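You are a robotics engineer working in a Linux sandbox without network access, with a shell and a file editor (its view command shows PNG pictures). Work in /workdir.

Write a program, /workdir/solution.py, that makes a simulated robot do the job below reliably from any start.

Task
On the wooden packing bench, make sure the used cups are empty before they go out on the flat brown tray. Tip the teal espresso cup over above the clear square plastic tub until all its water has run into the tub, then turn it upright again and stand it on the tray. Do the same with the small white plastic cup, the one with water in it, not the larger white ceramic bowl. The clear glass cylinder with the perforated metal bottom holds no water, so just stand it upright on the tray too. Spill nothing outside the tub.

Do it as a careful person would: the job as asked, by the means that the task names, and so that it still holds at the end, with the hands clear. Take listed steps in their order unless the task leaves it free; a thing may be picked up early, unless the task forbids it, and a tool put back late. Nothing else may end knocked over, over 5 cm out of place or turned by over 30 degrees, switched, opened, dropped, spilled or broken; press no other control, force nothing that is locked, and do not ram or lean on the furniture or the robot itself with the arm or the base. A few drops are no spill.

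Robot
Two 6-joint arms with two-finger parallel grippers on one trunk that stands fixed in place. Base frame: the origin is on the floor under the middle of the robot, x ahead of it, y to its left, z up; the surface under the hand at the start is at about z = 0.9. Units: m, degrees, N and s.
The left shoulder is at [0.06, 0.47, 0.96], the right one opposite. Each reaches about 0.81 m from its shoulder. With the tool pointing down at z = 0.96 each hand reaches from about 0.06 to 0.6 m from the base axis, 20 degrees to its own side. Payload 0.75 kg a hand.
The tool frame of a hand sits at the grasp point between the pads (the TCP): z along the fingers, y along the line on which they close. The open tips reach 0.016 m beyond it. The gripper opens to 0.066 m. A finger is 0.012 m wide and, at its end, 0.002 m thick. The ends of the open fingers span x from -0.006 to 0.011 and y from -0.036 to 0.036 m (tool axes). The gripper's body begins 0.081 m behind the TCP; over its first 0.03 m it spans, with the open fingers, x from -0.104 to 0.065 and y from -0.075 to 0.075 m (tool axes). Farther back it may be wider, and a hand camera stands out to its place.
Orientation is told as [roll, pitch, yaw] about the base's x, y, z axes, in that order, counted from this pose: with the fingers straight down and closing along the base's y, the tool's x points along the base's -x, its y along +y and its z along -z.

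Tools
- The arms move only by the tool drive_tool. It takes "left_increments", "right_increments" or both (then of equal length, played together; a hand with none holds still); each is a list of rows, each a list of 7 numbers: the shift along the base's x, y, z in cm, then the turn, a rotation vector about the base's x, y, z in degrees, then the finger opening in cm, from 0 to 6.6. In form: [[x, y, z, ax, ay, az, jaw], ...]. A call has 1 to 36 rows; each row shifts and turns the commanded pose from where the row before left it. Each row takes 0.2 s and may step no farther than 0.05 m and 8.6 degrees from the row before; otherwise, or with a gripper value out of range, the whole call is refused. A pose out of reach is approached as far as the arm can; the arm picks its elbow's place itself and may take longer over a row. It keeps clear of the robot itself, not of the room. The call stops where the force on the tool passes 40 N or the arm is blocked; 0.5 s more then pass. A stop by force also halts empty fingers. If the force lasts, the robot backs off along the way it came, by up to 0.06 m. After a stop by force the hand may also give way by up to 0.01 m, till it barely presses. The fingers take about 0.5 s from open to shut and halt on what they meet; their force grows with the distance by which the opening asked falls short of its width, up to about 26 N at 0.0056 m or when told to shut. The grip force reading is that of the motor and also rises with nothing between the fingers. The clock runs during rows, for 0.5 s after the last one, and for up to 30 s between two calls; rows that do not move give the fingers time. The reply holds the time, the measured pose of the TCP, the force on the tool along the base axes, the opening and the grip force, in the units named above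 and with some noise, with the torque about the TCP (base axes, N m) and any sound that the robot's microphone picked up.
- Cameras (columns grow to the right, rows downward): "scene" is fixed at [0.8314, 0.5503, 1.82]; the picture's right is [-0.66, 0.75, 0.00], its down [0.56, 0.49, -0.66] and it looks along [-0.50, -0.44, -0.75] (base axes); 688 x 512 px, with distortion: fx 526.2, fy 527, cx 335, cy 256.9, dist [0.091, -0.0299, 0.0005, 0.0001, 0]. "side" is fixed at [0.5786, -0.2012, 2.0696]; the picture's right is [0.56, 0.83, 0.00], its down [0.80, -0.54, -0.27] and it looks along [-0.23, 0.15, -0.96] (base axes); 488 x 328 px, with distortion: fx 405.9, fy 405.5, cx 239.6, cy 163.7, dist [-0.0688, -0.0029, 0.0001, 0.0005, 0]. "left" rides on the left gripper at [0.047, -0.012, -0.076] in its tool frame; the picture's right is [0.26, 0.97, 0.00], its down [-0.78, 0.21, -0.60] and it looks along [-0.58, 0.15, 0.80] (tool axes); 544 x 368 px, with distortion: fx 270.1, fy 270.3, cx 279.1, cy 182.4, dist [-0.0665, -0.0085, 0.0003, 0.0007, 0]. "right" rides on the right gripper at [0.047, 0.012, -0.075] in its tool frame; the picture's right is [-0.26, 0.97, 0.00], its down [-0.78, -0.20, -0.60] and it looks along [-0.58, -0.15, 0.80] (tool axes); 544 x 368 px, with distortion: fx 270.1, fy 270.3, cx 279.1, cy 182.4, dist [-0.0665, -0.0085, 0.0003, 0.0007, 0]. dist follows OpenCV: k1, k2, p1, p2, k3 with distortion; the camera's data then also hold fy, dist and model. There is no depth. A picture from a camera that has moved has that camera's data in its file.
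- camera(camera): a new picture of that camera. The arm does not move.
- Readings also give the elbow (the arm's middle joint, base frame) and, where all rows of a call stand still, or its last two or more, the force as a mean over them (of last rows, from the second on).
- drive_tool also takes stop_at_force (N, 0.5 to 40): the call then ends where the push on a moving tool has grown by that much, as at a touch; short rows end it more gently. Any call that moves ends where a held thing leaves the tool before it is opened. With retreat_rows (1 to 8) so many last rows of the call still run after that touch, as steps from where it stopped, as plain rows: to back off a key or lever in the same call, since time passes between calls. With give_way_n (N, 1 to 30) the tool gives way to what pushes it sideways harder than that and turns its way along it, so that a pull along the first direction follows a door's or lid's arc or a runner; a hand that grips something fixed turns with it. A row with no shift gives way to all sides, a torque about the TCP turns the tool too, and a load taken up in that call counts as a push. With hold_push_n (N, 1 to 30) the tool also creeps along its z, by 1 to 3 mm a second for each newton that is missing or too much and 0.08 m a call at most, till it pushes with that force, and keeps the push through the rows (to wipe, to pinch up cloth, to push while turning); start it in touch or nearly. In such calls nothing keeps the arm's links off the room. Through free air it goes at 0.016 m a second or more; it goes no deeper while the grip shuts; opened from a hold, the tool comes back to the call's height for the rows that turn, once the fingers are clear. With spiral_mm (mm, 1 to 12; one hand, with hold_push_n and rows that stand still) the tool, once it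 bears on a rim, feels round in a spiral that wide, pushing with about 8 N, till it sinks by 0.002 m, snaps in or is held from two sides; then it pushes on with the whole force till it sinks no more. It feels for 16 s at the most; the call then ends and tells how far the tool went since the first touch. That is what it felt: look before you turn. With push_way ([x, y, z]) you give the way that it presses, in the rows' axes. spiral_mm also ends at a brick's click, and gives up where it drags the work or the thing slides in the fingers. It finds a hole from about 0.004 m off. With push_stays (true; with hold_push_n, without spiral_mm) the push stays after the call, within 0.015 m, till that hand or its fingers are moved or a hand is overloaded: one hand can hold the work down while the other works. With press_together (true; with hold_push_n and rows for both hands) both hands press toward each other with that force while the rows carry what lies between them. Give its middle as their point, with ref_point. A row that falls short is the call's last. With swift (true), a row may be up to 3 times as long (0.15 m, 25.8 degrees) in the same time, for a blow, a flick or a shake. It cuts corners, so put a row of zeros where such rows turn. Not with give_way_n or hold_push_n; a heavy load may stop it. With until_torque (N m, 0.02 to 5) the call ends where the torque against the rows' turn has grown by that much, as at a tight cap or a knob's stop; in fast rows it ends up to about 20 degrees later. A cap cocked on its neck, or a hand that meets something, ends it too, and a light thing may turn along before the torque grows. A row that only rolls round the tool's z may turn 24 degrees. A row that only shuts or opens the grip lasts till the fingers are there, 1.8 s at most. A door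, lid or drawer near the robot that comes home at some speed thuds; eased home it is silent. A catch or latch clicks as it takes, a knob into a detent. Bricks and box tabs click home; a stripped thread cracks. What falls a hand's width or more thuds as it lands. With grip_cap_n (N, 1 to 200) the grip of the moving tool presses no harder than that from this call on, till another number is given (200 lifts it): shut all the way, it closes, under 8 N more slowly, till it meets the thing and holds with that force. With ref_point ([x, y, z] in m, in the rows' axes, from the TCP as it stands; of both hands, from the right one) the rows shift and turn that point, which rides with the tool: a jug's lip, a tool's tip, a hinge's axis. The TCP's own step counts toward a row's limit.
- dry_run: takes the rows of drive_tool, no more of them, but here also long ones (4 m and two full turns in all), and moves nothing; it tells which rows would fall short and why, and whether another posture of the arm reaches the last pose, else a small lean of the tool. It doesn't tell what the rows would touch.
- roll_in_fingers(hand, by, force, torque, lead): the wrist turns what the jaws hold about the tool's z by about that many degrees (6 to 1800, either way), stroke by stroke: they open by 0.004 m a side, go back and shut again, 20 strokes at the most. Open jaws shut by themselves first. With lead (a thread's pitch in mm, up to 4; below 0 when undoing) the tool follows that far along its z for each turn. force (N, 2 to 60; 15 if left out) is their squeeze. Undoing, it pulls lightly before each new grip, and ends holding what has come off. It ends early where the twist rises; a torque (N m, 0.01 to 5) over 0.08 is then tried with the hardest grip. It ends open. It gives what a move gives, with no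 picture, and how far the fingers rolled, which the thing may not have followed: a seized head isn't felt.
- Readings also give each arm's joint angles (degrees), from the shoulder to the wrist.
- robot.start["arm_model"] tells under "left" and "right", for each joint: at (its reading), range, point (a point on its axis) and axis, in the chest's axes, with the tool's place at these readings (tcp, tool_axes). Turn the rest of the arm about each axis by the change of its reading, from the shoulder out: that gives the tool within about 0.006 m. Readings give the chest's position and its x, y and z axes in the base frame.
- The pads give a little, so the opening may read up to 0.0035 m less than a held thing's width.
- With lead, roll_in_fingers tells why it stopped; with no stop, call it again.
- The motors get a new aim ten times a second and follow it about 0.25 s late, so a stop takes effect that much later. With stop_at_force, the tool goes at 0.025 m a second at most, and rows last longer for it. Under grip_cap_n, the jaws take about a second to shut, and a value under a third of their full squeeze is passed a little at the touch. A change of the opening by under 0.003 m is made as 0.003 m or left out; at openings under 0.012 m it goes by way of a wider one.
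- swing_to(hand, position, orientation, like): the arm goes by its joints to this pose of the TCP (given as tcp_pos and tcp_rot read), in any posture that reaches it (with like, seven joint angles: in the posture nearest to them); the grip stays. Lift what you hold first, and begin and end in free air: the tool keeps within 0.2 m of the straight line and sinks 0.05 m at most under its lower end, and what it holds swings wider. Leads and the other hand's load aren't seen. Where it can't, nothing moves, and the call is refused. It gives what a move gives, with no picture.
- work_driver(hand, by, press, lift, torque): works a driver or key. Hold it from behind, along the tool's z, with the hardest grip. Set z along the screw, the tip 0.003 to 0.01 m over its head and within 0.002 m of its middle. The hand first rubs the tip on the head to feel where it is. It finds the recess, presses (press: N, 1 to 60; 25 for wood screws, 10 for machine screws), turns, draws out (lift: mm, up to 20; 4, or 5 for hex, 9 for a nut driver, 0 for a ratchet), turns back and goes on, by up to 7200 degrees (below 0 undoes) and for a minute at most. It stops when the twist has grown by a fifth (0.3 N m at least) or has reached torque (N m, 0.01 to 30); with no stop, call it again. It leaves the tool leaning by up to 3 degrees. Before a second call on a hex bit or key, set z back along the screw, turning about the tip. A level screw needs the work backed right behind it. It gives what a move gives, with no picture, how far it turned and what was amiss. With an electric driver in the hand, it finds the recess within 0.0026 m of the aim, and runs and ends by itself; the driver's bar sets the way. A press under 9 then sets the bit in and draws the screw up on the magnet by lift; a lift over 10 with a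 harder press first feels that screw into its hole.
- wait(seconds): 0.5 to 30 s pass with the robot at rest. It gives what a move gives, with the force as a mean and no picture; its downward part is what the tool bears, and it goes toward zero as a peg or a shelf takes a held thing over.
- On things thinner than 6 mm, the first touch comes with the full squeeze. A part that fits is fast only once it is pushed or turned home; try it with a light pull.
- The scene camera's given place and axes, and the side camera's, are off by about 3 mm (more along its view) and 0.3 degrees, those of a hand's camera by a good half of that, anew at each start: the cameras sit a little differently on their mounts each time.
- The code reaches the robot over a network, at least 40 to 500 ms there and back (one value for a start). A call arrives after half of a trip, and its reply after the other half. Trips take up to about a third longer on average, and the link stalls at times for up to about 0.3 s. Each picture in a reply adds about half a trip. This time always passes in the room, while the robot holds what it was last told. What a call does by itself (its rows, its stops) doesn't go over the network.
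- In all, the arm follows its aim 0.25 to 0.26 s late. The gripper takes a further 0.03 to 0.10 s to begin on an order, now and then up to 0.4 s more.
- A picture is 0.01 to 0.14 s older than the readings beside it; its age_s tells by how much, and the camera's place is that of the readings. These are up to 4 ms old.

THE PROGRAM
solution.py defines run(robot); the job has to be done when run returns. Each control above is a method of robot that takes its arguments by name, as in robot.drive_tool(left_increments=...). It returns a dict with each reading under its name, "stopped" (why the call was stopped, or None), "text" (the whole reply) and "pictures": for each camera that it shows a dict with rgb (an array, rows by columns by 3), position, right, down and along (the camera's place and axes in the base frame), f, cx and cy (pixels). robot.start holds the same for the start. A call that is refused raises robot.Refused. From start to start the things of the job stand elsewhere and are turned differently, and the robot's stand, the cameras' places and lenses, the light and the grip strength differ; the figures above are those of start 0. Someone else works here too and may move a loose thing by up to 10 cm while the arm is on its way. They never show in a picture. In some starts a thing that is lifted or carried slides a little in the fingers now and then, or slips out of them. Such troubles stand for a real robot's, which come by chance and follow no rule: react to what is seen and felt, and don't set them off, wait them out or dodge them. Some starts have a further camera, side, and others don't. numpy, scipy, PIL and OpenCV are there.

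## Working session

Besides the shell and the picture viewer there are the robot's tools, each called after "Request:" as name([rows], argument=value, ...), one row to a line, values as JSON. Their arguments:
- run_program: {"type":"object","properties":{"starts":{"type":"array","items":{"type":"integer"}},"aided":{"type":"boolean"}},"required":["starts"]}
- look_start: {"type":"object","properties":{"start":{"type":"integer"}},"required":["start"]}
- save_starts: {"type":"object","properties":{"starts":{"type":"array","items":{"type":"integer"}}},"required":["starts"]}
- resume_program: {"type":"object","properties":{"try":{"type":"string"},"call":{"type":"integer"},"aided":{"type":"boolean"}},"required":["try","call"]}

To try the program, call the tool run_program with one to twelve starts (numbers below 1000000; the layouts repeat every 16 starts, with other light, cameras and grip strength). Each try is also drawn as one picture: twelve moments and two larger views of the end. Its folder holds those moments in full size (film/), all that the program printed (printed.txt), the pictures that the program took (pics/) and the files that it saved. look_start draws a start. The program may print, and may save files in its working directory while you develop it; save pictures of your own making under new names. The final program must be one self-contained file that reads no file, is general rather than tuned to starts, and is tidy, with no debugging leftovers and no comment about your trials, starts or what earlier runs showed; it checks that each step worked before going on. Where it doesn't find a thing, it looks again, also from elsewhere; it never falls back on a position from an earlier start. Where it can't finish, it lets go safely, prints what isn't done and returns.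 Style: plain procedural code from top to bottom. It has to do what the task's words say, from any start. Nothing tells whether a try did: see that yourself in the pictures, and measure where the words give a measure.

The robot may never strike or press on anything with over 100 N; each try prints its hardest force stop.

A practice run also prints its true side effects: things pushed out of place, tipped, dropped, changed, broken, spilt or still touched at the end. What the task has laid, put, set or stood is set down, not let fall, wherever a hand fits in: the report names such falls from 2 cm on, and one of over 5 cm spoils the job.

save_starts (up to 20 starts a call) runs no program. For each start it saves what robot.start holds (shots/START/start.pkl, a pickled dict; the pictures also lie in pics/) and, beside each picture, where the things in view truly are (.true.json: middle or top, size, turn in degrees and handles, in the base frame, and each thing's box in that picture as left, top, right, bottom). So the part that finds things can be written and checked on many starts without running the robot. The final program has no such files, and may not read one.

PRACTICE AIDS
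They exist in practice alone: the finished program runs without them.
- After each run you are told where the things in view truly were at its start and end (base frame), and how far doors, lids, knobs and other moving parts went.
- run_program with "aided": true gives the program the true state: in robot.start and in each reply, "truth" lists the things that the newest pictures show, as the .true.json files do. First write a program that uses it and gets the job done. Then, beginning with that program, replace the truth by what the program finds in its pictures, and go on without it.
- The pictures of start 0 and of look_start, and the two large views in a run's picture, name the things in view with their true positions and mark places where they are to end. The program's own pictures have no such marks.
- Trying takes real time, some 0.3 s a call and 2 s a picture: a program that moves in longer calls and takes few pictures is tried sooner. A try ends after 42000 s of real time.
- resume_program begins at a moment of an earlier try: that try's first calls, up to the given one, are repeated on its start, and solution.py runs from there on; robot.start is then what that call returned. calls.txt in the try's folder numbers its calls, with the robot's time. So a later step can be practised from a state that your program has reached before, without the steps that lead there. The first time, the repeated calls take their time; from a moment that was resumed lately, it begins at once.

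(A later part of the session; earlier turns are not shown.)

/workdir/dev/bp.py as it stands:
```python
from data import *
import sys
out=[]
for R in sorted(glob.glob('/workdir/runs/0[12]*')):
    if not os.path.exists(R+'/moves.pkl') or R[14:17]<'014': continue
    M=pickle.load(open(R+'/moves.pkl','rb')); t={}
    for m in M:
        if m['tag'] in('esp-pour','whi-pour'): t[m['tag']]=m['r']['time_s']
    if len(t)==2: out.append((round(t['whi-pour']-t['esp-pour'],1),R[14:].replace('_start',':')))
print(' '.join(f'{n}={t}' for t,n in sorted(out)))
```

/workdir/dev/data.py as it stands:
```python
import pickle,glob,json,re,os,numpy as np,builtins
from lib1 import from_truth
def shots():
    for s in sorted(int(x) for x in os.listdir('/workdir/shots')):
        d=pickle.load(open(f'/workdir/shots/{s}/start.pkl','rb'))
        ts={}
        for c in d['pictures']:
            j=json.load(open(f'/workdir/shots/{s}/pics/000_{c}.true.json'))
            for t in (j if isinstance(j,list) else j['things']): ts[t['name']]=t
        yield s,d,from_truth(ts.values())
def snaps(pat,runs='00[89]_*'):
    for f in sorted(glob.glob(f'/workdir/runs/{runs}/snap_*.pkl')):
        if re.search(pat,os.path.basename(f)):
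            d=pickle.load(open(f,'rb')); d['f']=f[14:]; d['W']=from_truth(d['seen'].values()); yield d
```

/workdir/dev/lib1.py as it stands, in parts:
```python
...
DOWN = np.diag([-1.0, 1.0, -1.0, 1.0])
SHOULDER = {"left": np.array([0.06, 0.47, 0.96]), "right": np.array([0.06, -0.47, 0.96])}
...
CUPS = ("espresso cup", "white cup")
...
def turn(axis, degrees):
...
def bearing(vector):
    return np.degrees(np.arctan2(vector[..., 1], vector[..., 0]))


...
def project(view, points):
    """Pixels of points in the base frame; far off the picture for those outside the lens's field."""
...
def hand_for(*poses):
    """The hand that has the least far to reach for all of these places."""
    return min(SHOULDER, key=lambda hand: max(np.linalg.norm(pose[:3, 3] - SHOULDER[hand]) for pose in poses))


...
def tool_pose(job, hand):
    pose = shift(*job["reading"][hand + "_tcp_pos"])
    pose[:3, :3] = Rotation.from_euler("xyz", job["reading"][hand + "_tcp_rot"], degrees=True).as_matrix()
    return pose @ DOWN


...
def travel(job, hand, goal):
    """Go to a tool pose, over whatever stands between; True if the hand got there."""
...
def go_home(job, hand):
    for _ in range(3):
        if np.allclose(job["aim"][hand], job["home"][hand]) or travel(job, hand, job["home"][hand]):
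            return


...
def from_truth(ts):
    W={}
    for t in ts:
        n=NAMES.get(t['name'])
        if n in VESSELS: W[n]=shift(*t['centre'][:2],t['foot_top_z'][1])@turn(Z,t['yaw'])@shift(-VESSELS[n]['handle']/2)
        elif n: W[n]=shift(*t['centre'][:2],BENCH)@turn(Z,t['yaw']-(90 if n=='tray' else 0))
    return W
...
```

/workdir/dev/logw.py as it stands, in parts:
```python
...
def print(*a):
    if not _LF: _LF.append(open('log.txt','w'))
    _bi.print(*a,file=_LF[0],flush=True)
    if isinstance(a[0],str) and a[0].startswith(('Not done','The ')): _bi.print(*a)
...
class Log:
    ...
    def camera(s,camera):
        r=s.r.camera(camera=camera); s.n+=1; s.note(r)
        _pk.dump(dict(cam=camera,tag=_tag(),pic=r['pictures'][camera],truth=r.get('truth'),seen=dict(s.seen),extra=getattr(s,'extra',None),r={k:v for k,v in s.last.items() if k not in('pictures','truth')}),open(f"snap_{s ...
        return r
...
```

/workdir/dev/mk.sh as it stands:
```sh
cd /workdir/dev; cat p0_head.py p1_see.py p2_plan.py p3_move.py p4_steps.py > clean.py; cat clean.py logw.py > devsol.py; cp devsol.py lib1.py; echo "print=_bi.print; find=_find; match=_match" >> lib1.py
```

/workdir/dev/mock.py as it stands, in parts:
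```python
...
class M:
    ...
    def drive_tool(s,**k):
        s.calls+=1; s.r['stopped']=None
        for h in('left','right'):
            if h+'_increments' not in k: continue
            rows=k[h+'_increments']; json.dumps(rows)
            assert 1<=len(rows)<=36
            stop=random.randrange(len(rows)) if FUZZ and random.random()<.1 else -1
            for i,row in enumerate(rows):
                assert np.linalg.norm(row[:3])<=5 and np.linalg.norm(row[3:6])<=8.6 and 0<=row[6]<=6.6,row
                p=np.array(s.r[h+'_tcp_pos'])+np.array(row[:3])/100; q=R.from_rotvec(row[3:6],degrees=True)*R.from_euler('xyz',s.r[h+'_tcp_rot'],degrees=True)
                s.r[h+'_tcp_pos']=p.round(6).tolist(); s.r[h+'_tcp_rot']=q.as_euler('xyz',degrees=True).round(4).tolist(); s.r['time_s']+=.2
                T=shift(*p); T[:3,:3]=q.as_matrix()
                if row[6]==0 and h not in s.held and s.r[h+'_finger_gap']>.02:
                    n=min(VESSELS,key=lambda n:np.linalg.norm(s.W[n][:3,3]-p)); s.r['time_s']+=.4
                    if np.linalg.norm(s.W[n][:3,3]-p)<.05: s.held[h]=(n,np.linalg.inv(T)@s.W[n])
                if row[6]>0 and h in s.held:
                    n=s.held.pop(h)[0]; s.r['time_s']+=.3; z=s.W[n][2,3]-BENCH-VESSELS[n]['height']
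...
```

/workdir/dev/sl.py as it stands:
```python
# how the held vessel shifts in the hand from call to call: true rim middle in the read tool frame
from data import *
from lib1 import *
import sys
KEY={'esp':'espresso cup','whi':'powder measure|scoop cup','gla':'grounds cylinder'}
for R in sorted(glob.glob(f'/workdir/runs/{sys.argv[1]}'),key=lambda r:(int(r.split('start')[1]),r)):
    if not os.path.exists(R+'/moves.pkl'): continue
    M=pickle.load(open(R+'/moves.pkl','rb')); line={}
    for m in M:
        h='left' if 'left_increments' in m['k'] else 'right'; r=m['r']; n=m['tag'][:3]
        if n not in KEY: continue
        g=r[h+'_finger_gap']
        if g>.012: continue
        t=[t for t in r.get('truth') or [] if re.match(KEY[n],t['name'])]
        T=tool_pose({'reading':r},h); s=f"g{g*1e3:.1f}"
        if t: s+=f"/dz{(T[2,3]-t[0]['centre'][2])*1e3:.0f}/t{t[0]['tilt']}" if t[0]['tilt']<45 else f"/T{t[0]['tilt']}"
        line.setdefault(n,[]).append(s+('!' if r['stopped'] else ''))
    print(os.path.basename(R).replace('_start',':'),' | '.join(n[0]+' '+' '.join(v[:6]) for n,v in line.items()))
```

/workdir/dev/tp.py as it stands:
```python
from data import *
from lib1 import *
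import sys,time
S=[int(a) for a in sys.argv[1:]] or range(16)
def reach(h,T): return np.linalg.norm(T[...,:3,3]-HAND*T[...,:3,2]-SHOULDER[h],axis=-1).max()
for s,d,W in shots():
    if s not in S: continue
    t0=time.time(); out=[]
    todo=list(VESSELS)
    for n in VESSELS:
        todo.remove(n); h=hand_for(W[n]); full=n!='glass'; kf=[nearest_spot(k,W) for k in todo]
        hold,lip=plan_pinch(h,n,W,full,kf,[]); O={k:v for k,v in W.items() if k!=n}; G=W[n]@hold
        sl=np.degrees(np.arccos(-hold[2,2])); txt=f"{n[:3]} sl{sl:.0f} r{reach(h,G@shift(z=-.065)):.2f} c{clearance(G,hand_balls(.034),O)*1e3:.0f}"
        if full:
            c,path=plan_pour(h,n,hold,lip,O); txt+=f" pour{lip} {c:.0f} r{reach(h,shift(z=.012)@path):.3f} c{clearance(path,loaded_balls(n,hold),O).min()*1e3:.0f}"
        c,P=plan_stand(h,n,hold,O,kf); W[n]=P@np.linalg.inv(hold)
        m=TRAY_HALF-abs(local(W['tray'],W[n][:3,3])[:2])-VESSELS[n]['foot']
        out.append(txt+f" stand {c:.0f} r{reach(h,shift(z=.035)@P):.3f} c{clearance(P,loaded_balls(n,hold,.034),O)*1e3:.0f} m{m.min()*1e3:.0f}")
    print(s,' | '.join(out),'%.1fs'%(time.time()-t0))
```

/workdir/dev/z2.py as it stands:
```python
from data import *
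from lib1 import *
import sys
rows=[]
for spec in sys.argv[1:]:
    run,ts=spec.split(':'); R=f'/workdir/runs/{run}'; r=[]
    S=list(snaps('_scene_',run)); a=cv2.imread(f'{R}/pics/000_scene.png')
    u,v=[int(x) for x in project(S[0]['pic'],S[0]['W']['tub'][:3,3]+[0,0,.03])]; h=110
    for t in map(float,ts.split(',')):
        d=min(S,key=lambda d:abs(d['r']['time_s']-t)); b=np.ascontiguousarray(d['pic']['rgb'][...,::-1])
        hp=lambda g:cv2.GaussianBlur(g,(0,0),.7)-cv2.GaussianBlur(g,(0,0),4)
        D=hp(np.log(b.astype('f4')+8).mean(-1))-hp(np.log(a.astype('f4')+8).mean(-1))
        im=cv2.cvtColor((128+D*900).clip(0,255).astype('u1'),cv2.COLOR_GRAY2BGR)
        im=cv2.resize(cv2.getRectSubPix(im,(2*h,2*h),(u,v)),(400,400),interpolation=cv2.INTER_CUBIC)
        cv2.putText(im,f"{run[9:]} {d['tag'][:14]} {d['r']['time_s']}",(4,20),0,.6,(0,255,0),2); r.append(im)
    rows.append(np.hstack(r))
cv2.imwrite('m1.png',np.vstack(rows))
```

```bash
cd /workdir/dev; sed -i 's/assert np.linalg.norm(row\[:3\])<=5 and np.linalg.norm(row\[3:6\])<=8.6 and/assert np.linalg.norm(row[:3])<=(15 if k["swift"] else 5) and np.linalg.norm(row[3:6])<=(25.8 if k["swift"] else 8.6) and type(k["swift"]) is bool and/' mock.py; cp devsol.py ../solution.py; python3 mock.py 0 1 4 7; cut -c1-60 /tmp/mock/log.txt | grep rows; python3 mock.py fuzz $(seq 0 30) 2>&1 | tail -50; python3 tp.py | tail -20
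```

```text
0 robot s 68 calls 18 cpu 0.9 [('espresso cup', 11), ('white cup', 36)]  []
1 robot s 68 calls 18 cpu 0.8 [('espresso cup', 11), ('white cup', 36)]  []
4 robot s 68 calls 18 cpu 0.8 [('espresso cup', 11), ('white cup', 37)]  []
7 robot s 68 calls 18 cpu 0.9 [('espresso cup', 12), ('white cup', 36)]  []
1 esp-closein-closein rows9S t 2.6 right [0.284578, -0.30300
4 esp-closein-closein rows9 t 6.4 right [0.310094, -0.261366
5 esp-pour rows11 t 9.4 right [0.39866, -0.080794, 1.099997]
7 esp-pour rows24 t 15.4 right [0.413839, -0.106386, 1.06892
8 esp-stand rows20S t 20.2 right [0.417678, 0.127922, 1.0079
10 esp-stand-setdown-withdraw rows13 t 24.3 right [0.39999, 
12 whi-closein-closein rows9S t 27.3 right [0.440289, -0.242
15 whi-closein-closein rows9 t 31.1 right [0.465161, -0.2061
16 whi-pour rows10 t 33.9 right [0.426907, -0.041256, 1.0929
18 whi-pour rows24 t 39.9 right [0.471341, -0.078046, 1.0718
19 whi-stand rows20S t 44.7 right [0.311956, 0.123293, 1.000
21 whi-stand-setdown-withdraw rows13 t 48.8 right [0.30691, 
23 gla-gohome rows12S t 52.4 right [0.299998, -0.469698, 1.1
24 gla-closein-closein rows5S t 54.2 left [0.397254, 0.42779
26 gla-closein-closein rows10 t 57.8 left [0.412269, 0.42935
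27 gla-stand rows8 t 60.2 left [0.373223, 0.279469, 1.025001
29 gla-stand-setdown-withdraw rows14 t 64.5 left [0.3662, 0.
31 gohome rows6S t 66.9 left [0.300602, 0.469499, 1.1582] [-
0 robot s 95 calls 28 cpu 1.5 [('espresso cup', 34), ('white cup', 62)]  []
1 robot s 87 calls 24 cpu 1.3 [('espresso cup', 27), ('white cup', 55)]  []
2 robot s 93 calls 28 cpu 1.3 [('espresso cup', 23), ('white cup', 59)]  []
3 robot s 81 calls 21 cpu 1.1 [('espresso cup', 13), ('white cup', 42)]  []
4 robot s 95 calls 29 cpu 1.6 [('espresso cup', 34), ('white cup', 61)]  []
5 robot s 107 calls 31 cpu 1.6 [('espresso cup', 49), ('white cup', 73)]  []
6 robot s 78 calls 22 cpu 1.0 [('espresso cup', 14), ('white cup', 39)]  []
7 robot s 90 calls 26 cpu 1.6 [('espresso cup', 12), ('white cup', 50)]  []
8 robot s 67 calls 18 cpu 0.7 [('espresso cup', 12), ('white cup', 36)]  []
9 robot s 84 calls 24 cpu 1.0 [('espresso cup', 15), ('white cup', 52)]  []
10 robot s 76 calls 22 cpu 0.9 [('espresso cup', 12), ('white cup', 41)]  []
Not done: the white cup has not been emptied into the tub.
Not done: the white cup is not seen standing on the tray.
11 robot s 101 calls 33 cpu 2.1 [('espresso cup', 27)]  ['white cup']
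12 robot s 82 calls 24 cpu 1.0 [('espresso cup', 26), ('white cup', 51)]  []
13 robot s 89 calls 28 cpu 1.2 [('espresso cup', 23), ('white cup', 55)]  []
14 robot s 108 calls 31 cpu 1.4 [('espresso cup', 25), ('white cup', 49)]  []
15 robot s 73 calls 21 cpu 1.1 [('espresso cup', 11), ('white cup', 42)]  []
16 robot s 96 calls 26 cpu 1.2 [('espresso cup', 27), ('white cup', 62)]  []
17 robot s 91 calls 28 cpu 1.2 [('espresso cup', 14), ('white cup', 50)]  []
18 robot s 125 calls 39 cpu 2.3 [('espresso cup', 66), ('white cup', 94)]  []
19 robot s 85 calls 25 cpu 1.1 [('espresso cup', 25), ('white cup', 53)]  []
20 robot s 123 calls 36 cpu 2.1 [('espresso cup', 26), ('white cup', 91)]  []
21 robot s 110 calls 31 cpu 1.5 [('espresso cup', 17), ('white cup', 42)]  []
22 robot s 71 calls 20 cpu 0.8 [('espresso cup', 12), ('white cup', 39)]  []
Not done: the espresso cup has not been emptied into the tub.
Not done: the espresso cup is not seen standing on the tray.
23 robot s 70 calls 22 cpu 1.0 [('white cup', 37)]  ['espresso cup']
24 robot s 97 calls 28 cpu 1.3 [('espresso cup', 14), ('white cup', 65)]  []
25 robot s 89 calls 26 cpu 1.2 [('espresso cup', 26), ('white cup', 53)]  []
26 robot s 86 calls 25 cpu 1.1 [('espresso cup', 21), ('white cup', 49)]  []
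27 robot s 86 calls 24 cpu 1.2 [('espresso cup', 22), ('white cup', 50)]  []
28 robot s 98 calls 29 cpu 1.1 [('espresso cup', 19), ('white cup', 48)]  []
29 robot s 73 calls 20 cpu 0.8 [('espresso cup', 12), ('white cup', 40)]  []
30 robot s 98 calls 28 cpu 1.1 [('espresso cup', 19), ('white cup', 43)]  []
0 esp sl31 r0.46 c32 pour90 5 r0.574 c25 stand 11 r0.564 c30 m39 | whi sl30 r0.32 c85 pour120 4 r0.576 c22 stand 6 r0.538 c35 m36 | gla sl10 r0.41 c329 stand 3 r0.395 c98 m51 0.3s
1 esp sl31 r0.41 c35 pour90 5 r0.552 c19 stand 5 r0.527 c36 m54 | whi sl30 r0.40 c37 pour120 3 r0.566 c22 stand 5 r0.459 c36 m36 | gla sl10 r0.45 c333 stand 4 r0.529 c128 m46 0.2s
2 esp sl31 r0.35 c90 pour120 2 r0.519 c26 stand 5 r0.512 c50 m54 | whi sl30 r0.40 c37 pour120 1 r0.529 c21 stand 4 r0.453 c36 m49 | gla sl10 r0.51 c260 stand 4 r0.512 c106 m51 0.2s
3 esp sl31 r0.32 c90 pour120 6 r0.577 c23 stand 8 r0.554 c60 m37 | whi sl30 r0.44 c75 pour120 2 r0.548 c22 stand 6 r0.489 c29 m36 | gla sl10 r0.42 c267 stand 4 r0.521 c34 m51 0.2s
4 esp sl31 r0.32 c120 pour90 3 r0.565 c27 stand 6 r0.534 c118 m49 | whi sl30 r0.44 c87 pour120 4 r0.567 c22 stand 5 r0.457 c39 m39 | gla sl10 r0.51 c204 stand 5 r0.527 c33 m37 0.2s
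5 esp sl31 r0.31 c79 pour120 4 r0.567 c25 stand 5 r0.529 c98 m75 | whi sl30 r0.39 c35 pour120 1 r0.521 c22 stand 5 r0.515 c35 m49 | gla sl10 r0.40 c279 stand 4 r0.503 c40 m37 0.2s
6 esp sl31 r0.26 c81 pour120 3 r0.531 c25 stand 4 r0.480 c44 m54 | whi sl30 r0.32 c36 pour120 1 r0.509 c22 stand 4 r0.440 c34 m49 | gla sl10 r0.34 c349 stand 4 r0.483 c109 m51 0.1s
7 esp sl45 r0.25 c130 pour90 5 r0.567 c23 stand 25 r0.578 c23 m54 | whi sl37 r0.39 c56 pour120 3 r0.568 c29 stand 12 r0.565 c24 m24 | gla sl10 r0.40 c219 stand 3 r0.409 c109 m51 0.3s
8 esp sl31 r0.29 c31 pour120 3 r0.534 c24 stand 5 r0.522 c34 m54 | whi sl30 r0.27 c34 pour120 1 r0.510 c22 stand 4 r0.467 c36 m49 | gla sl10 r0.36 c354 stand 3 r0.451 c120 m51 0.2s
9 esp sl31 r0.30 c38 pour120 2 r0.536 c26 stand 7 r0.549 c56 m39 | whi sl30 r0.44 c41 pour120 1 r0.519 c22 stand 5 r0.528 c38 m49 | gla sl10 r0.49 c311 stand 4 r0.514 c86 m51 0.2s
10 esp sl31 r0.42 c34 pour120 1 r0.497 c26 stand 5 r0.516 c40 m62 | whi sl30 r0.36 c40 pour120 1 r0.504 c22 stand 4 r0.413 c31 m49 | gla sl10 r0.50 c218 stand 4 r0.509 c121 m51 0.2s
11 esp sl31 r0.44 c37 pour90 5 r0.567 c22 stand 12 r0.575 c29 m54 | whi sl30 r0.34 c44 pour120 4 r0.570 c22 stand 6 r0.525 c30 m36 | gla sl10 r0.34 c295 stand 3 r0.395 c112 m51 0.3s
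12 esp sl31 r0.28 c128 pour120 2 r0.531 c26 stand 5 r0.522 c34 m54 | whi sl30 r0.33 c40 pour120 1 r0.510 c22 stand 4 r0.467 c36 m49 | gla sl10 r0.37 c273 stand 3 r0.451 c120 m51 0.2s
13 esp sl31 r0.31 c89 pour120 4 r0.536 c22 stand 5 r0.521 c64 m75 | whi sl30 r0.43 c49 pour120 1 r0.524 c22 stand 5 r0.423 c33 m36 | gla sl10 r0.49 c159 stand 6 r0.540 c40 m35 0.2s
14 esp sl31 r0.32 c55 pour120 3 r0.528 c25 stand 5 r0.512 c61 m54 | whi sl30 r0.38 c37 pour120 1 r0.506 c22 stand 4 r0.453 c35 m49 | gla sl10 r0.44 c263 stand 4 r0.512 c106 m51 0.2s
15 esp sl38 r0.33 c59 pour120 2 r0.541 c26 stand 10 r0.568 c59 m39 | whi sl30 r0.40 c32 pour120 2 r0.548 c22 stand 7 r0.545 c31 m36 | gla sl10 r0.37 c251 stand 3 r0.396 c123 m51 0.3s
```

Request:
run_program(starts=[160,164], aided=true)

```text
start 160: the program ran to its end; ended at 78 s after 32 calls; force stops 0; side effects: none; picture: runs/024_start160/film.png
truly, at the start (base frame, m): espresso cup middle [0.282, -0.254, 0.928], turned 96.0 degrees; food tub middle [0.463, -0.11, 0.947], turned 90.0 degrees; serving tray middle [0.38, 0.17, 0.908], turned 90.0 degrees; powder measure middle [0.402, -0.35, 0.923], turned -29.0 degrees; grounds cylinder middle [0.41, 0.53, 0.942], turned 100.0 degrees; passed stamp middle [0.55, -0.375, 0.935], turned -90.0 degrees; bench brush middle [0.55, 0.52, 0.907], turned -82.0 degrees; probe thermometer middle [0.549, 0.293, 0.909], turned -100.0 degrees; decaf stamp middle [0.55, -0.3, 0.935], turned -90.0 degrees; cupping bowl middle [0.58, 0.71, 0.931], turned -90.0 degrees; ink pad middle [0.67, -0.42, 0.908], turned -90.0 degrees
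truly, at the end (base frame, m): espresso cup middle [0.424, 0.064, 0.932], turned -118.0 degrees; food tub middle [0.463, -0.11, 0.947], turned 90.0 degrees; serving tray middle [0.38, 0.17, 0.908], turned 90.0 degrees; powder measure middle [0.314, 0.064, 0.927], turned 30.0 degrees; grounds cylinder middle [0.332, 0.255, 0.946], turned 69.0 degrees; bench brush middle [0.55, 0.52, 0.907], turned -82.0 degrees; passed stamp middle [0.55, -0.375, 0.935], turned -90.0 degrees; probe thermometer middle [0.549, 0.293, 0.909], turned -100.0 degrees; decaf stamp middle [0.55, -0.3, 0.935], turned -90.0 degrees; cupping bowl middle [0.58, 0.71, 0.931], turned -90.0 degrees; ink pad middle [0.67, -0.42, 0.908], turned -90.0 degrees
truly, parts that move: kitchen scale tare button slides from 0 (shut) to 2 (open) mm: -0 at the start, -0 to -0 on the way, -0 at the end

start 164: the program ran to its end; ended at 73 s after 33 calls; force stops 0; side effects: none; picture: runs/024_start164/film.png
truly, at the start (base frame, m): espresso cup middle [0.395, -0.461, 0.928], turned 162.0 degrees; food tub middle [0.55, -0.274, 0.947], turned 4.0 degrees; serving tray middle [0.48, 0.02, 0.908], turned 90.0 degrees; powder measure middle [0.575, -0.488, 0.923], turned 25.0 degrees; grounds cylinder middle [0.496, 0.275, 0.942], turned 43.0 degrees; decaf stamp middle [0.65, -0.45, 0.935], turned -90.0 degrees; passed stamp middle [0.65, -0.525, 0.935], turned -90.0 degrees; bench brush middle [0.65, 0.37, 0.907], turned -82.0 degrees
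truly, at the end (base frame, m): espresso cup middle [0.414, 0.03, 0.932], turned -170.0 degrees; food tub middle [0.55, -0.274, 0.947], turned 4.0 degrees; serving tray middle [0.481, 0.021, 0.908], turned 90.0 degrees; powder measure middle [0.424, -0.092, 0.927], turned 53.0 degrees; grounds cylinder middle [0.439, 0.12, 0.946], turned 16.0 degrees; decaf stamp middle [0.65, -0.45, 0.935], turned -90.0 degrees; passed stamp middle [0.65, -0.525, 0.935], turned -90.0 degrees; bench brush middle [0.65, 0.37, 0.907], turned -82.0 degrees
truly, parts that move: kitchen scale tare button slides from 0 (shut) to 2 (open) mm: -0 at the start, -0 to -0 on the way, -0 at the end
```

```bash
cd /workdir/runs; for s in 160 164; do cut -c1-230 024_start$s/log.txt | grep -E "rows|find (tub|tray)" | sed 's/closein-closein/ci/' | cut -c1-150; done; cd ../dev; python3 bp.py | tr ' ' '\n' | grep 024; python3 sl.py '024*'; python3 z2.py 024_start164:25,32,39,75 024_start160:28,35,42,80
```

```text
   find tray 1 0.21 top [2.77] (array([0.375, 0.165, 0.9  ]), 0) ('err', array([-5., -5.,  0.]), 0)
   find tub 1 0.21 top [2.45] (array([ 0.462, -0.111,  0.9  ]), 0) ('err', array([-1., -1.,  0.]), -90)
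1 esp-ci rows7S t 4.1 right [0.293, -0.223, 1.0075] [-9.9, -30.1, -52.3] lag [-3. -2.  1.] F [-6.1, -12.8, -4.3] gap 0.034 [60.0, 9.4, 0.0, 93.8, -23.
   find tub 1 0.13 top [2.43] (array([ 0.462, -0.111,  0.9  ]), 0) ('err', array([-1., -1.,  0.]), -90)
4 esp-ci rows9 t 8.5 right [0.3122, -0.2519, 0.9516] [-9.3, -30.2, -52.6] lag [-3.  1.  3.] F [1.3, 3.8, 7.7] gap 0.0074 [55.5, 9.9, 0.0, 104.3, -24.9
5 esp-pour rows25 t 14.4 right [0.4307, -0.1077, 1.0928] [-8.1, -29.9, 115.0] lag [-1. -2. -7.] F [-18.2, -10.5, -10.7] gap 0.0074 [34.0, 22.9, 0.0, 5
   find tub 1 0.13 top [1.98] (array([ 0.465, -0.111,  0.9  ]), 0) ('err', array([ 2., -1., -0.]), -90)
7 esp-pour rows26 t 21.1 right [0.4505, -0.1406, 1.0631] [47.0, 77.5, -128.7] lag [ 2. -1. -6.] F [3.3, 3.1, 3.4] gap 0.0057 [58.6, 10.4, 0.0, 110.0, 
8 esp-stand rows21S t 26.3 right [0.3991, 0.0729, 1.0037] [-8.7, -28.9, 70.5] lag [-2. -2. -7.] F [-13.5, -23.0, -6.3] gap 0.0057 [58.9, 41.0, 0.0, 43
   find tray 1 0.13 top [2.39] (array([0.375, 0.165, 0.9  ]), 0) ('err', array([-5., -5.,  0.]), 0)
10 esp-stand-setdown-withdraw rows13 t 30.6 right [0.3906, 0.0567, 1.0118] [-8.5, -27.0, 70.1] lag [  3.   0. -33.] F [4.7, 5.3, -6.5] gap 0.0338 [59.
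12 whi-ci rows9S t 33.9 right [0.3742, -0.3239, 0.9899] [-1.0, -28.7, 8.2] lag [ 0. -3. -6.] F [11.7, 8.6, 1.9] gap 0.0338 [31.9, -16.0, 0.0, 125.4, -
   find tub 1 0.13 top [2.45] (array([ 0.462, -0.111,  0.9  ]), 0) ('err', array([-1., -1.,  0.]), -90)
15 whi-ci rows9 t 38.8 right [0.4001, -0.32, 0.9425] [-0.1, -30.5, 7.8] lag [-1. -1.  2.] F [0.1, 2.0, 8.0] gap 0.0051 [29.7, -8.1, 0.0, 128.3, -20.5,
16 whi-pour rows12 t 42.1 right [0.4542, -0.0827, 1.0883] [-0.5, -29.9, 20.4] lag [ 0. -2. -5.] F [-13.4, -16.8, -10.4] gap 0.0051 [49.8, 22.1, 0.0, 5
   find tub 1 0.13 top [2.13] (array([ 0.465, -0.111,  0.9  ]), 0) ('err', array([ 2., -1.,  0.]), -90)
18 whi-pour rows24 t 48.4 right [0.4944, -0.1189, 1.0707] [85.4, 57.9, 1.2] lag [-0.  0. -1.] F [1.1, 1.0, 4.9] gap 0.0051 [18.6, 29.4, 0.0, 82.7, 92.
19 whi-stand rows20S t 53.3 right [0.2899, 0.0728, 1.0019] [-0.3, -29.9, 64.6] lag [ 4. -6. -1.] F [1.7, 2.0, 5.7] gap 0.0051 [67.7, 27.4, 0.0, 67.1, 
   find tray 1 0.13 top [2.39] (array([0.375, 0.165, 0.9  ]), 0) ('err', array([-5., -5.,  0.]), 0)
21 whi-stand-setdown-withdraw rows13 t 57.5 right [0.2803, 0.0576, 1.0022] [-0.3, -27.4, 64.7] lag [  4.  -0. -30.] F [0.9, 2.4, -7.9] gap 0.034 [68.0
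23 gla-gohome rows11S t 61.3 right [0.2998, -0.4693, 1.1605] [0.3, -0.1, 0.4] lag [-1.  1.  2.] F [-9.2, 1.8, -10.2] gap 0.034 [0.0, -19.5, 0.0, 90.6,
24 gla-ci rows5S t 63.4 left [0.3957, 0.49, 1.0494] [-0.1, -10.2, 7.3] lag [-3. -2.  6.] F [2.1, -1.1, 7.3] gap 0.0421 [-3.0, -10.9, 0.0, 104.7, -0.7,
26 gla-ci rows10 t 67.4 left [0.4056, 0.4948, 0.9592] [-0.2, -10.4, 7.7] lag [-2.  1.  2.] F [1.3, 0.6, 9.0] gap 0.0025 [-3.8, -5.4, 0.0, 116.7, -0.6,
27 gla-stand rows10 t 70.4 left [0.3109, 0.2336, 1.0194] [0.0, -9.6, -37.3] lag [-2.  3.  0.] F [-5.3, 7.7, -2.7] gap 0.0025 [43.9, -8.3, 0.0, 107.7, 
   find tray 1 0.13 top [2.51] (array([0.375, 0.165, 0.9  ]), 0) ('err', array([-5., -5.,  0.]), 0)
29 gla-stand-setdown-withdraw rows14 t 74.8 left [0.3069, 0.2355, 1.057] [0.4, -8.4, -37.5] lag [ -0.   0. -13.] F [1.5, -0.1, -9.1] gap 0.0414 [44.4,
31 gohome rows6S t 77.4 left [0.3025, 0.4701, 1.1539] [0.1, 1.0, -0.1] lag [ 2.  0. -4.] F [-3.2, -1.2, -10.0] gap 0.0414 [0.1, -18.7, 0.0, 91.2, -0.1
   find tray 1 0.13 top [2.79] (array([0.375, 0.165, 0.9  ]), 0) ('err', array([-5., -5.,  0.]), 0)
   find tray 2 0.21 top [2.44 2.38] (array([0.485, 0.015, 0.9  ]), 0) ('err', array([ 5., -5.,  0.]), 0)
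   find tub 2 0.21 top [2.07 2.44] (array([ 0.553, -0.277,  0.9  ]), 5) ('err', array([ 3., -3.,  0.]), 1)
1 esp-ci rows5S t 3.8 right [0.3733, -0.5071, 1.0081] [8.8, -29.9, 3.0] lag [-2.  2.  2.] F [0.7, 2.2, 7.2] gap 0.0339 [-18.6, -22.6, 0.0, 128.2, 24.3
   find tub 1 0.13 top [2.04] (array([ 0.556, -0.277,  0.9  ]), 5) ('err', array([ 6., -3.,  0.]), 1)
4 esp-ci rows10 t 7.9 right [0.4037, -0.4805, 0.94] [9.2, -30.4, 2.4] lag [0. 0. 3.] F [0.9, -3.7, 11.4] gap 0.0072 [-10.8, -12.5, 0.0, 133.7, 28.6, 3
5 esp-pour rows13 t 11.3 right [0.5406, -0.3055, 1.0933] [7.7, -30.0, -54.7] lag [-0. -1. -7.] F [-18.0, -11.3, -10.3] gap 0.0069 [29.8, 21.7, 0.0, 59
   find tub 1 0.13 top [1.77] (array([ 0.556, -0.277,  0.9  ]), 5) ('err', array([ 6., -3.,  0.]), 1)
7 esp-pour rows24 t 17.4 right [0.5215, -0.2909, 1.0621] [-50.3, 76.9, -144.6] lag [-4.  1. -7.] F [-15.9, 3.0, -0.6] gap 0.0069 [-2.3, 23.6, 0.0, 90.
8 esp-stand rows22S t 22.7 right [0.4347, -0.0131, 0.9911] [8.2, -29.0, 23.1] lag [-3. -5. -8.] F [-10.5, -14.5, -3.1] gap 0.0057 [52.8, 28.4, 0.0, 67
   find tray 1 0.13 top [2.18] (array([0.48 , 0.015, 0.9  ]), 0) ('err', array([ 0., -5.,  0.]), 0)
10 esp-stand-setdown-withdraw rows13 t 26.8 right [0.4209, -0.0258, 1.004] [7.6, -27.7, 23.8] lag [  1.  -2. -29.] F [3.1, 3.7, -5.7] gap 0.0336 [53.1
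12 whi-ci rows11S t 30.5 right [0.548, -0.5199, 0.9917] [0.2, -29.8, 0.2] lag [-2. -0. -4.] F [-7.1, 2.1, 1.5] gap 0.0336 [-7.4, 8.6, 0.0, 97.4, 5.6, 
   find tub 1 0.13 top [2.13] (array([ 0.556, -0.277,  0.9  ]), 5) ('err', array([ 6., -3.,  0.]), 1)
15 whi-ci rows9 t 34.4 right [0.5672, -0.5183, 0.932] [0.0, -30.7, -0.4] lag [-1. -1.  2.] F [4.0, -1.6, 8.9] gap 0.006 [-6.7, 15.5, 0.0, 100.1, 5.8, 
16 whi-pour rows11 t 37.4 right [0.5777, -0.301, 1.0866] [0.6, -29.9, 46.1] lag [-0. -5. -6.] F [-19.9, -3.9, -9.3] gap 0.0057 [12.0, 21.0, 0.0, 61.2,
   find tub 1 0.13 top [1.79] (array([ 0.556, -0.277,  0.9  ]), 5) ('err', array([ 6., -3.,  0.]), 1)
18 whi-pour rows25 t 43.8 right [0.5464, -0.2461, 1.0726] [-85.4, 57.8, 88.6] lag [ 1. -1.  1.] F [2.1, 0.1, 5.6] gap 0.0057 [40.1, 12.3, 0.0, 109.8, 
19 whi-stand rows21S t 48.8 right [0.4413, -0.1307, 0.9944] [0.3, -30.3, 30.1] lag [ 0. -3.  2.] F [1.7, 1.2, 6.7] gap 0.0057 [44.3, 12.1, 0.0, 92.2, 
   find tray 1 0.13 top [1.9] (array([0.485, 0.015, 0.9  ]), 0) ('err', array([ 5., -5.,  0.]), 0)
21 whi-stand-setdown-withdraw rows13 t 53.0 right [0.4221, -0.1413, 1.0018] [-0.8, -28.1, 30.5] lag [  0.  -2. -20.] F [1.9, 0.1, -7.7] gap 0.0336 [45
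23 gla-gohome rows8S t 55.9 right [0.3012, -0.4722, 1.1499] [0.1, 1.3, 0.3] lag [ 1. -2. -8.] F [-2.2, 1.0, -9.0] gap 0.0336 [-0.5, -19.0, 0.0, 92.3, 
24 gla-ci rows7S t 58.2 left [0.4655, 0.2548, 1.0414] [0.0, -9.5, -37.0] lag [-4.  2. -2.] F [-15.2, 7.9, -6.0] gap 0.042 [27.2, 13.2, 0.0, 76.7, 1.7,
26 gla-ci rows9 t 61.7 left [0.4742, 0.2511, 0.9684] [0.2, -10.3, -37.5] lag [-1. -0.  2.] F [4.8, -3.8, 10.5] gap 0.0045 [27.2, 16.1, 0.0, 86.7, 1.8,
27 gla-stand rows8S t 64.2 left [0.4099, 0.1115, 1.023] [-0.6, -9.6, -71.5] lag [-0.  2. -5.] F [-16.2, 15.4, -8.7] gap 0.0045 [43.7, 23.0, 0.0, 65.6,
   find tray 1 0.13 top [2.21] (array([0.48 , 0.015, 0.9  ]), 0) ('err', array([-1., -6.,  0.]), 0)
29 gla-stand-setdown-withdraw rows14 t 68.5 left [0.4084, 0.1161, 1.0676] [-0.7, -9.1, -72.4] lag [  1.  -1. -12.] F [-12.0, 9.8, -10.7] gap 0.0417 [4
31 gohome rows8S t 71.6 left [0.2996, 0.4645, 1.1507] [-0.3, 1.6, -0.3] lag [-1. -5. -7.] F [5.4, -1.1, -3.7] gap 0.0417 [1.0, -19.0, 0.0, 92.1, 0.3, 
   find tray 1 0.13 top [2.24] (array([0.485, 0.015, 0.9  ]), 0) ('err', array([ 4., -6.,  0.]), 0)
024:164=26.4
024:160=27.3
024:160 e g7.4/dz23/t3 g7.4/dz18/t4 g5.7/T98 g5.7/dz24/t12 | w g5.1/dz19/t2 g5.1/dz20/t2 g5.1/T112 g5.1/dz21/t2 | g g2.5/dz14/t5 g2.5/dz13/t4
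024:164 e g7.2/dz10/t10 g6.9/dz14/t8 g6.9/T105 g5.7/dz11/t17 | w g6.0/dz7/t12 g5.7/dz10/t9 g5.7/T103 g5.7/dz9/t11 | g g4.5/dz25/t0 g4.5/dz27/t2
```

View /workdir/dev/m1.png

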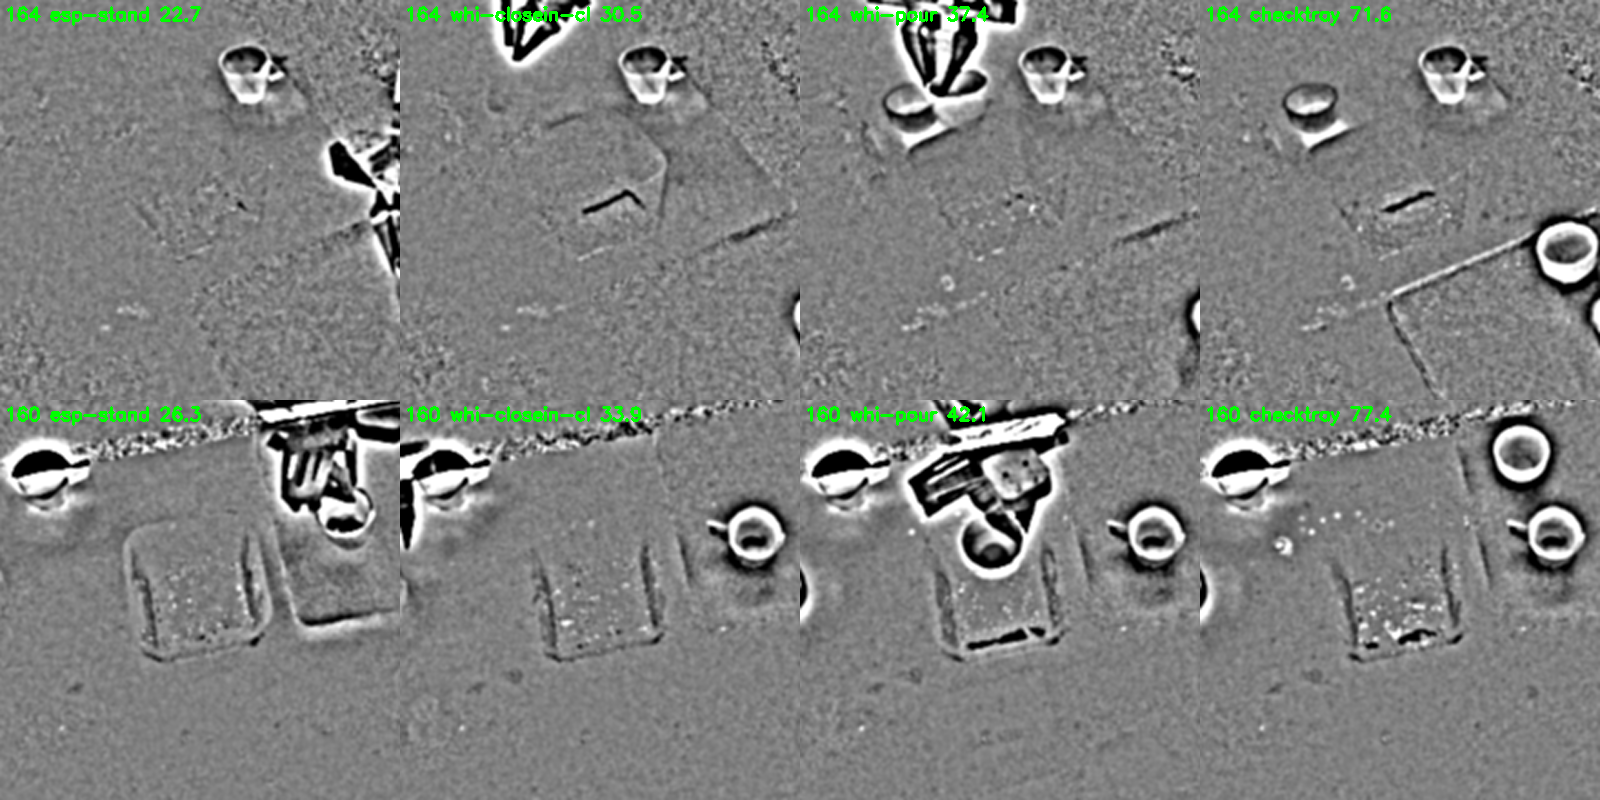

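```bash
cd /workdir/dev; cat data.py; cat sl.py; cat > em.py <<'E'
# the cups seen by the hand camera before the pick-up and after the set-down
from data import *
from lib1 import *
import sys
rows=[]
for R in sorted(sum([glob.glob(f'/workdir/runs/{a}') for a in sys.argv[1:]],[])):
    r=[]
    for tag,n in(('esp-closein','espresso cup'),('esp-stand-setdown','espresso cup'),('whi-closein','white cup'),('whi-stand-setdown','white cup')):
        fs=[f for f in sorted(glob.glob(f'{R}/snap_*_{tag}*.pkl')) if '_left_' in f or '_right_' in f]
        if not fs: r.append(np.zeros((300,300,3),'u1')); continue
        d=pickle.load(open(fs[0 if 'closein' in tag else -1],'rb')); p=d['pic']
        T=from_truth(d['seen'].values())[n]; u,v=project(p,T[:3,3]-[0,0,.015])
        im=cv2.resize(cv2.getRectSubPix(np.ascontiguousarray(p['rgb'][...,::-1]),(190,190),(float(u),float(v))),(300,300),interpolation=cv2.INTER_CUBIC)
        cv2.putText(im,R[14:].replace('_start',':')+' '+tag[4:9],(4,20),0,.6,(0,255,0),2); r.append(im)
    rows.append(np.hstack(r))
cv2.imwrite('m1.png',np.vstack(rows))
E
python3 em.py '024*' '022_start16[04]'
```

```text
import pickle,glob,json,re,os,numpy as np,builtins
from lib1 import from_truth
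def shots():
    for s in sorted(int(x) for x in os.listdir('/workdir/shots')):
        d=pickle.load(open(f'/workdir/shots/{s}/start.pkl','rb'))
        ts={}
        for c in d['pictures']:
            j=json.load(open(f'/workdir/shots/{s}/pics/000_{c}.true.json'))
            for t in (j if isinstance(j,list) else j['things']): ts[t['name']]=t
        yield s,d,from_truth(ts.values())
def snaps(pat,runs='00[89]_*'):
    for f in sorted(glob.glob(f'/workdir/runs/{runs}/snap_*.pkl')):
        if re.search(pat,os.path.basename(f)):
            d=pickle.load(open(f,'rb')); d['f']=f[14:]; d['W']=from_truth(d['seen'].values()); yield d
# how the held vessel shifts in the hand from call to call: true rim middle in the read tool frame
from data import *
from lib1 import *
import sys
KEY={'esp':'espresso cup','whi':'powder measure|scoop cup','gla':'grounds cylinder'}
for R in sorted(glob.glob(f'/workdir/runs/{sys.argv[1]}'),key=lambda r:(int(r.split('start')[1]),r)):
    if not os.path.exists(R+'/moves.pkl'): continue
    M=pickle.load(open(R+'/moves.pkl','rb')); line={}
    for m in M:
        h='left' if 'left_increments' in m['k'] else 'right'; r=m['r']; n=m['tag'][:3]
        if n not in KEY: continue
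        g=r[h+'_finger_gap']
        if g>.012: continue
        t=[t for t in r.get('truth') or [] if re.match(KEY[n],t['name'])]
        T=tool_pose({'reading':r},h); s=f"g{g*1e3:.1f}"
        if t: s+=f"/dz{(T[2,3]-t[0]['centre'][2])*1e3:.0f}/t{t[0]['tilt']}" if t[0]['tilt']<45 else f"/T{t[0]['tilt']}"
        line.setdefault(n,[]).append(s+('!' if r['stopped'] else ''))
    print(os.path.basename(R).replace('_start',':'),' | '.join(n[0]+' '+' '.join(v[:6]) for n,v in line.items()))
```

View /workdir/dev/m1.png

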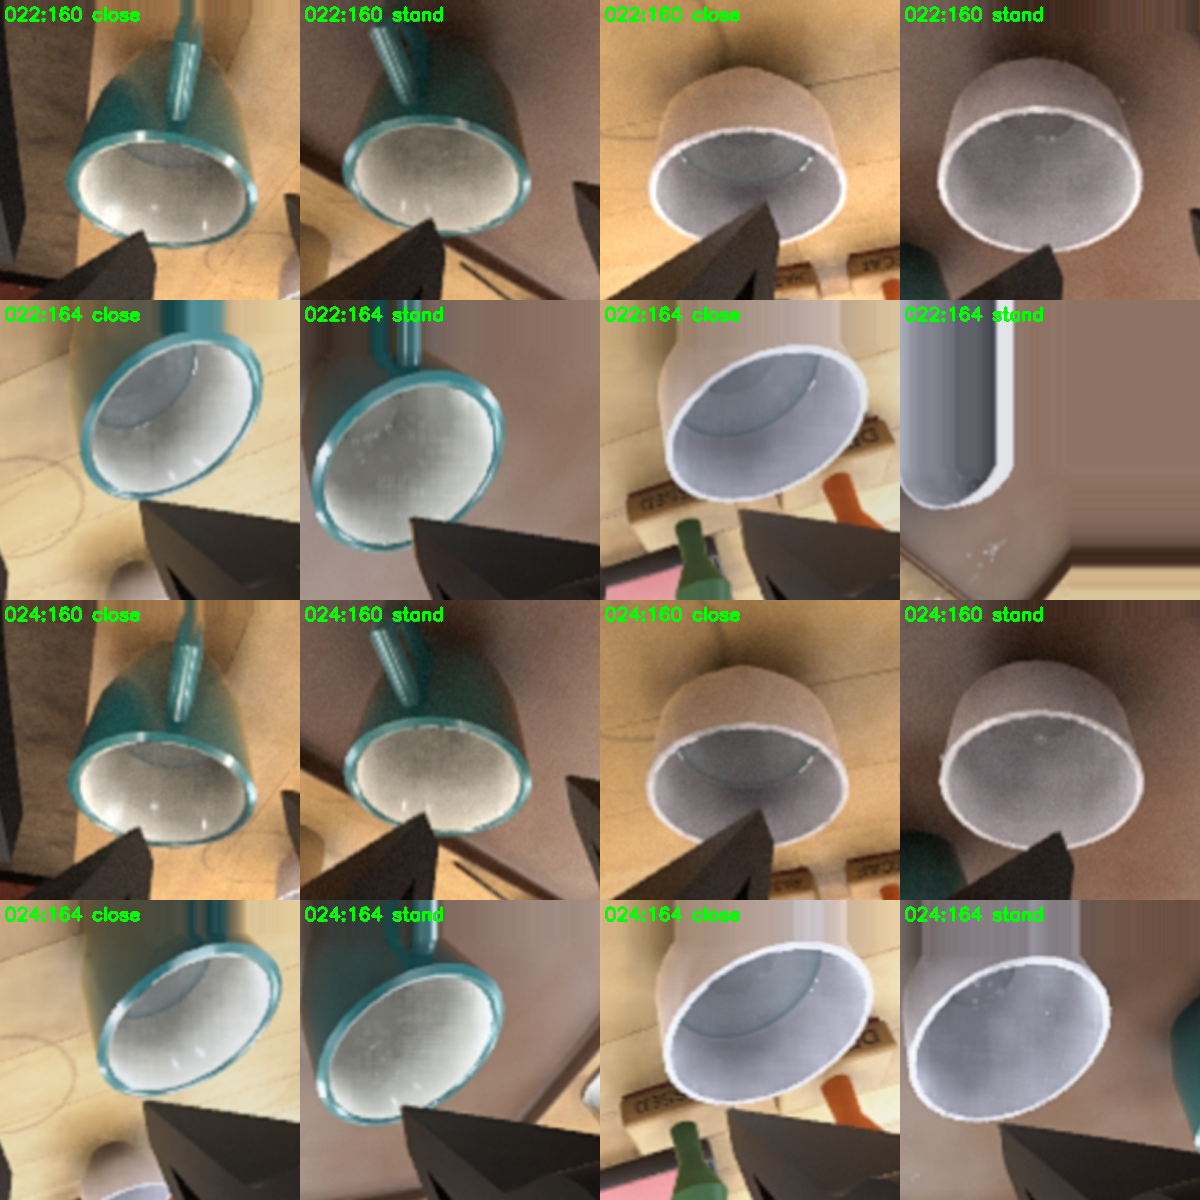

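```bash
cd /workdir/dev; cat >> logw.py <<'E'
def peek(job):
    for name in CUPS:
        if name not in job['things']: continue
        C=job['things'][name]; hand=hand_for(C); s=np.sign(SHOULDER[hand][1])
        for o in SHOULDER.keys()-{hand}: go_home(job,o)
        T=turn(Z,bearing(C[:3,3]-SHOULDER[hand]))@turn(Y,14)@DOWN
        T[:3,3]=[C[0,3],C[1,3],1.11]-T[:3,:3]@[.047,-.012*s,-.075]
        job['jaw'][hand]=.066; travel(job,hand,T)
        p=job['robot'].r.camera(camera=hand)['pictures'][hand]
        _pk.dump(dict(pic=p,C=C),open(f'peek_{name[:3]}.pkl','wb'))
    for h in SHOULDER: go_home(job,h)
E
sh mk.sh; cat devsol.py > ../solution.py; cat >> ../solution.py <<'E'
def run(robot):
    L=Log(robot)
    job=dict(robot=L,reading=robot.start,rows=[],jaw=dict.fromkeys(SHOULDER,.04),grip=None,full=[],stood=[],views={})
    job['home']={h:tool_pose(job,h) for h in SHOULDER}; job['aim']=dict(job['home'])
    job['things']=from_truth(robot.camera(camera='scene')['truth'])
    peek(job)
E
tail -3 ../runs/024_start164/calls.txt; tail -3 ../runs/024_start160/calls.txt; python3 - <<'E'
from lib1 import *
for y in (0,14,-14):
    T=turn(Y,y)@DOWN; print(y,T[:3,:3]@[-.58,-.15,.8], T[:3,:3]@[.047,.012,-.075])
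E
```

```text
31 71.6 s drive_tool
32 71.9 s camera
33 72.4 s camera
30 75.2 s camera
31 77.4 s drive_tool
32 77.8 s camera
0 [ 0.58 -0.15 -0.8 ] [-0.047  0.012  0.075]
14 [ 0.3692 -0.15   -0.9166] [-0.0275  0.012   0.0841]
-14 [ 0.7563 -0.15   -0.6359] [-0.0637  0.012   0.0614]
```

Request:
resume_program(try="024_start164", call=33, aided=true)

```text
start 164: the program ran to its end; ended at 83 s after 7 calls; force stops 0; side effects: none; picture: runs/025_start164/film.png
truly, at the start (base frame, m): espresso cup middle [0.395, -0.461, 0.928], turned 162.0 degrees; food tub middle [0.55, -0.274, 0.947], turned 4.0 degrees; serving tray middle [0.48, 0.02, 0.908], turned 90.0 degrees; powder measure middle [0.575, -0.488, 0.923], turned 25.0 degrees; grounds cylinder middle [0.496, 0.275, 0.942], turned 43.0 degrees; decaf stamp middle [0.65, -0.45, 0.935], turned -90.0 degrees; passed stamp middle [0.65, -0.525, 0.935], turned -90.0 degrees; bench brush middle [0.65, 0.37, 0.907], turned -82.0 degrees
truly, at the end (base frame, m): espresso cup middle [0.414, 0.03, 0.932], turned -170.0 degrees; food tub middle [0.55, -0.274, 0.947], turned 4.0 degrees; serving tray middle [0.481, 0.021, 0.908], turned 90.0 degrees; powder measure middle [0.424, -0.092, 0.927], turned 53.0 degrees; grounds cylinder middle [0.439, 0.12, 0.946], turned 16.0 degrees; decaf stamp middle [0.65, -0.45, 0.935], turned -90.0 degrees; passed stamp middle [0.65, -0.525, 0.935], turned -90.0 degrees; bench brush middle [0.65, 0.37, 0.907], turned -82.0 degrees
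truly, parts that move: kitchen scale tare button slides from 0 (shut) to 2 (open) mm: -0 at the start, -0 to -0 on the way, -0 at the end; grinder crank turns from 0 (shut) to 360 (open) degrees: -0 at the start, -0 to -0 on the way, -0 at the end
```

```bash
cd /workdir/dev; cat > pk.py <<'E'
from data import *
from lib1 import *
import sys
ims=[]
for R in sorted(sum([glob.glob(f'/workdir/runs/{a}') for a in sys.argv[2:]],[])):
    for f in sorted(glob.glob(R+'/peek_*.pkl')):
        d=pickle.load(open(f,'rb')); p=d['pic']; u,v=project(p,d['C'][:3,3]-[0,0,.02]); s=int(sys.argv[1])
        im=cv2.resize(cv2.getRectSubPix(np.ascontiguousarray(p['rgb'][...,::-1]),(140,140),(float(u),float(v))),(s,s),interpolation=cv2.INTER_CUBIC)
        cv2.putText(im,R[14:].replace('_start',':'),(4,20),0,.6,(0,255,0),2); ims.append(im)
n=min(len(ims),6); ims+=[0*ims[0]]*(-len(ims)%n)
cv2.imwrite('m1.png',np.vstack([np.hstack(ims[i:i+n]) for i in range(0,len(ims),n)]))
E
python3 pk.py 500 '025*'
```

```text
(no output)
```

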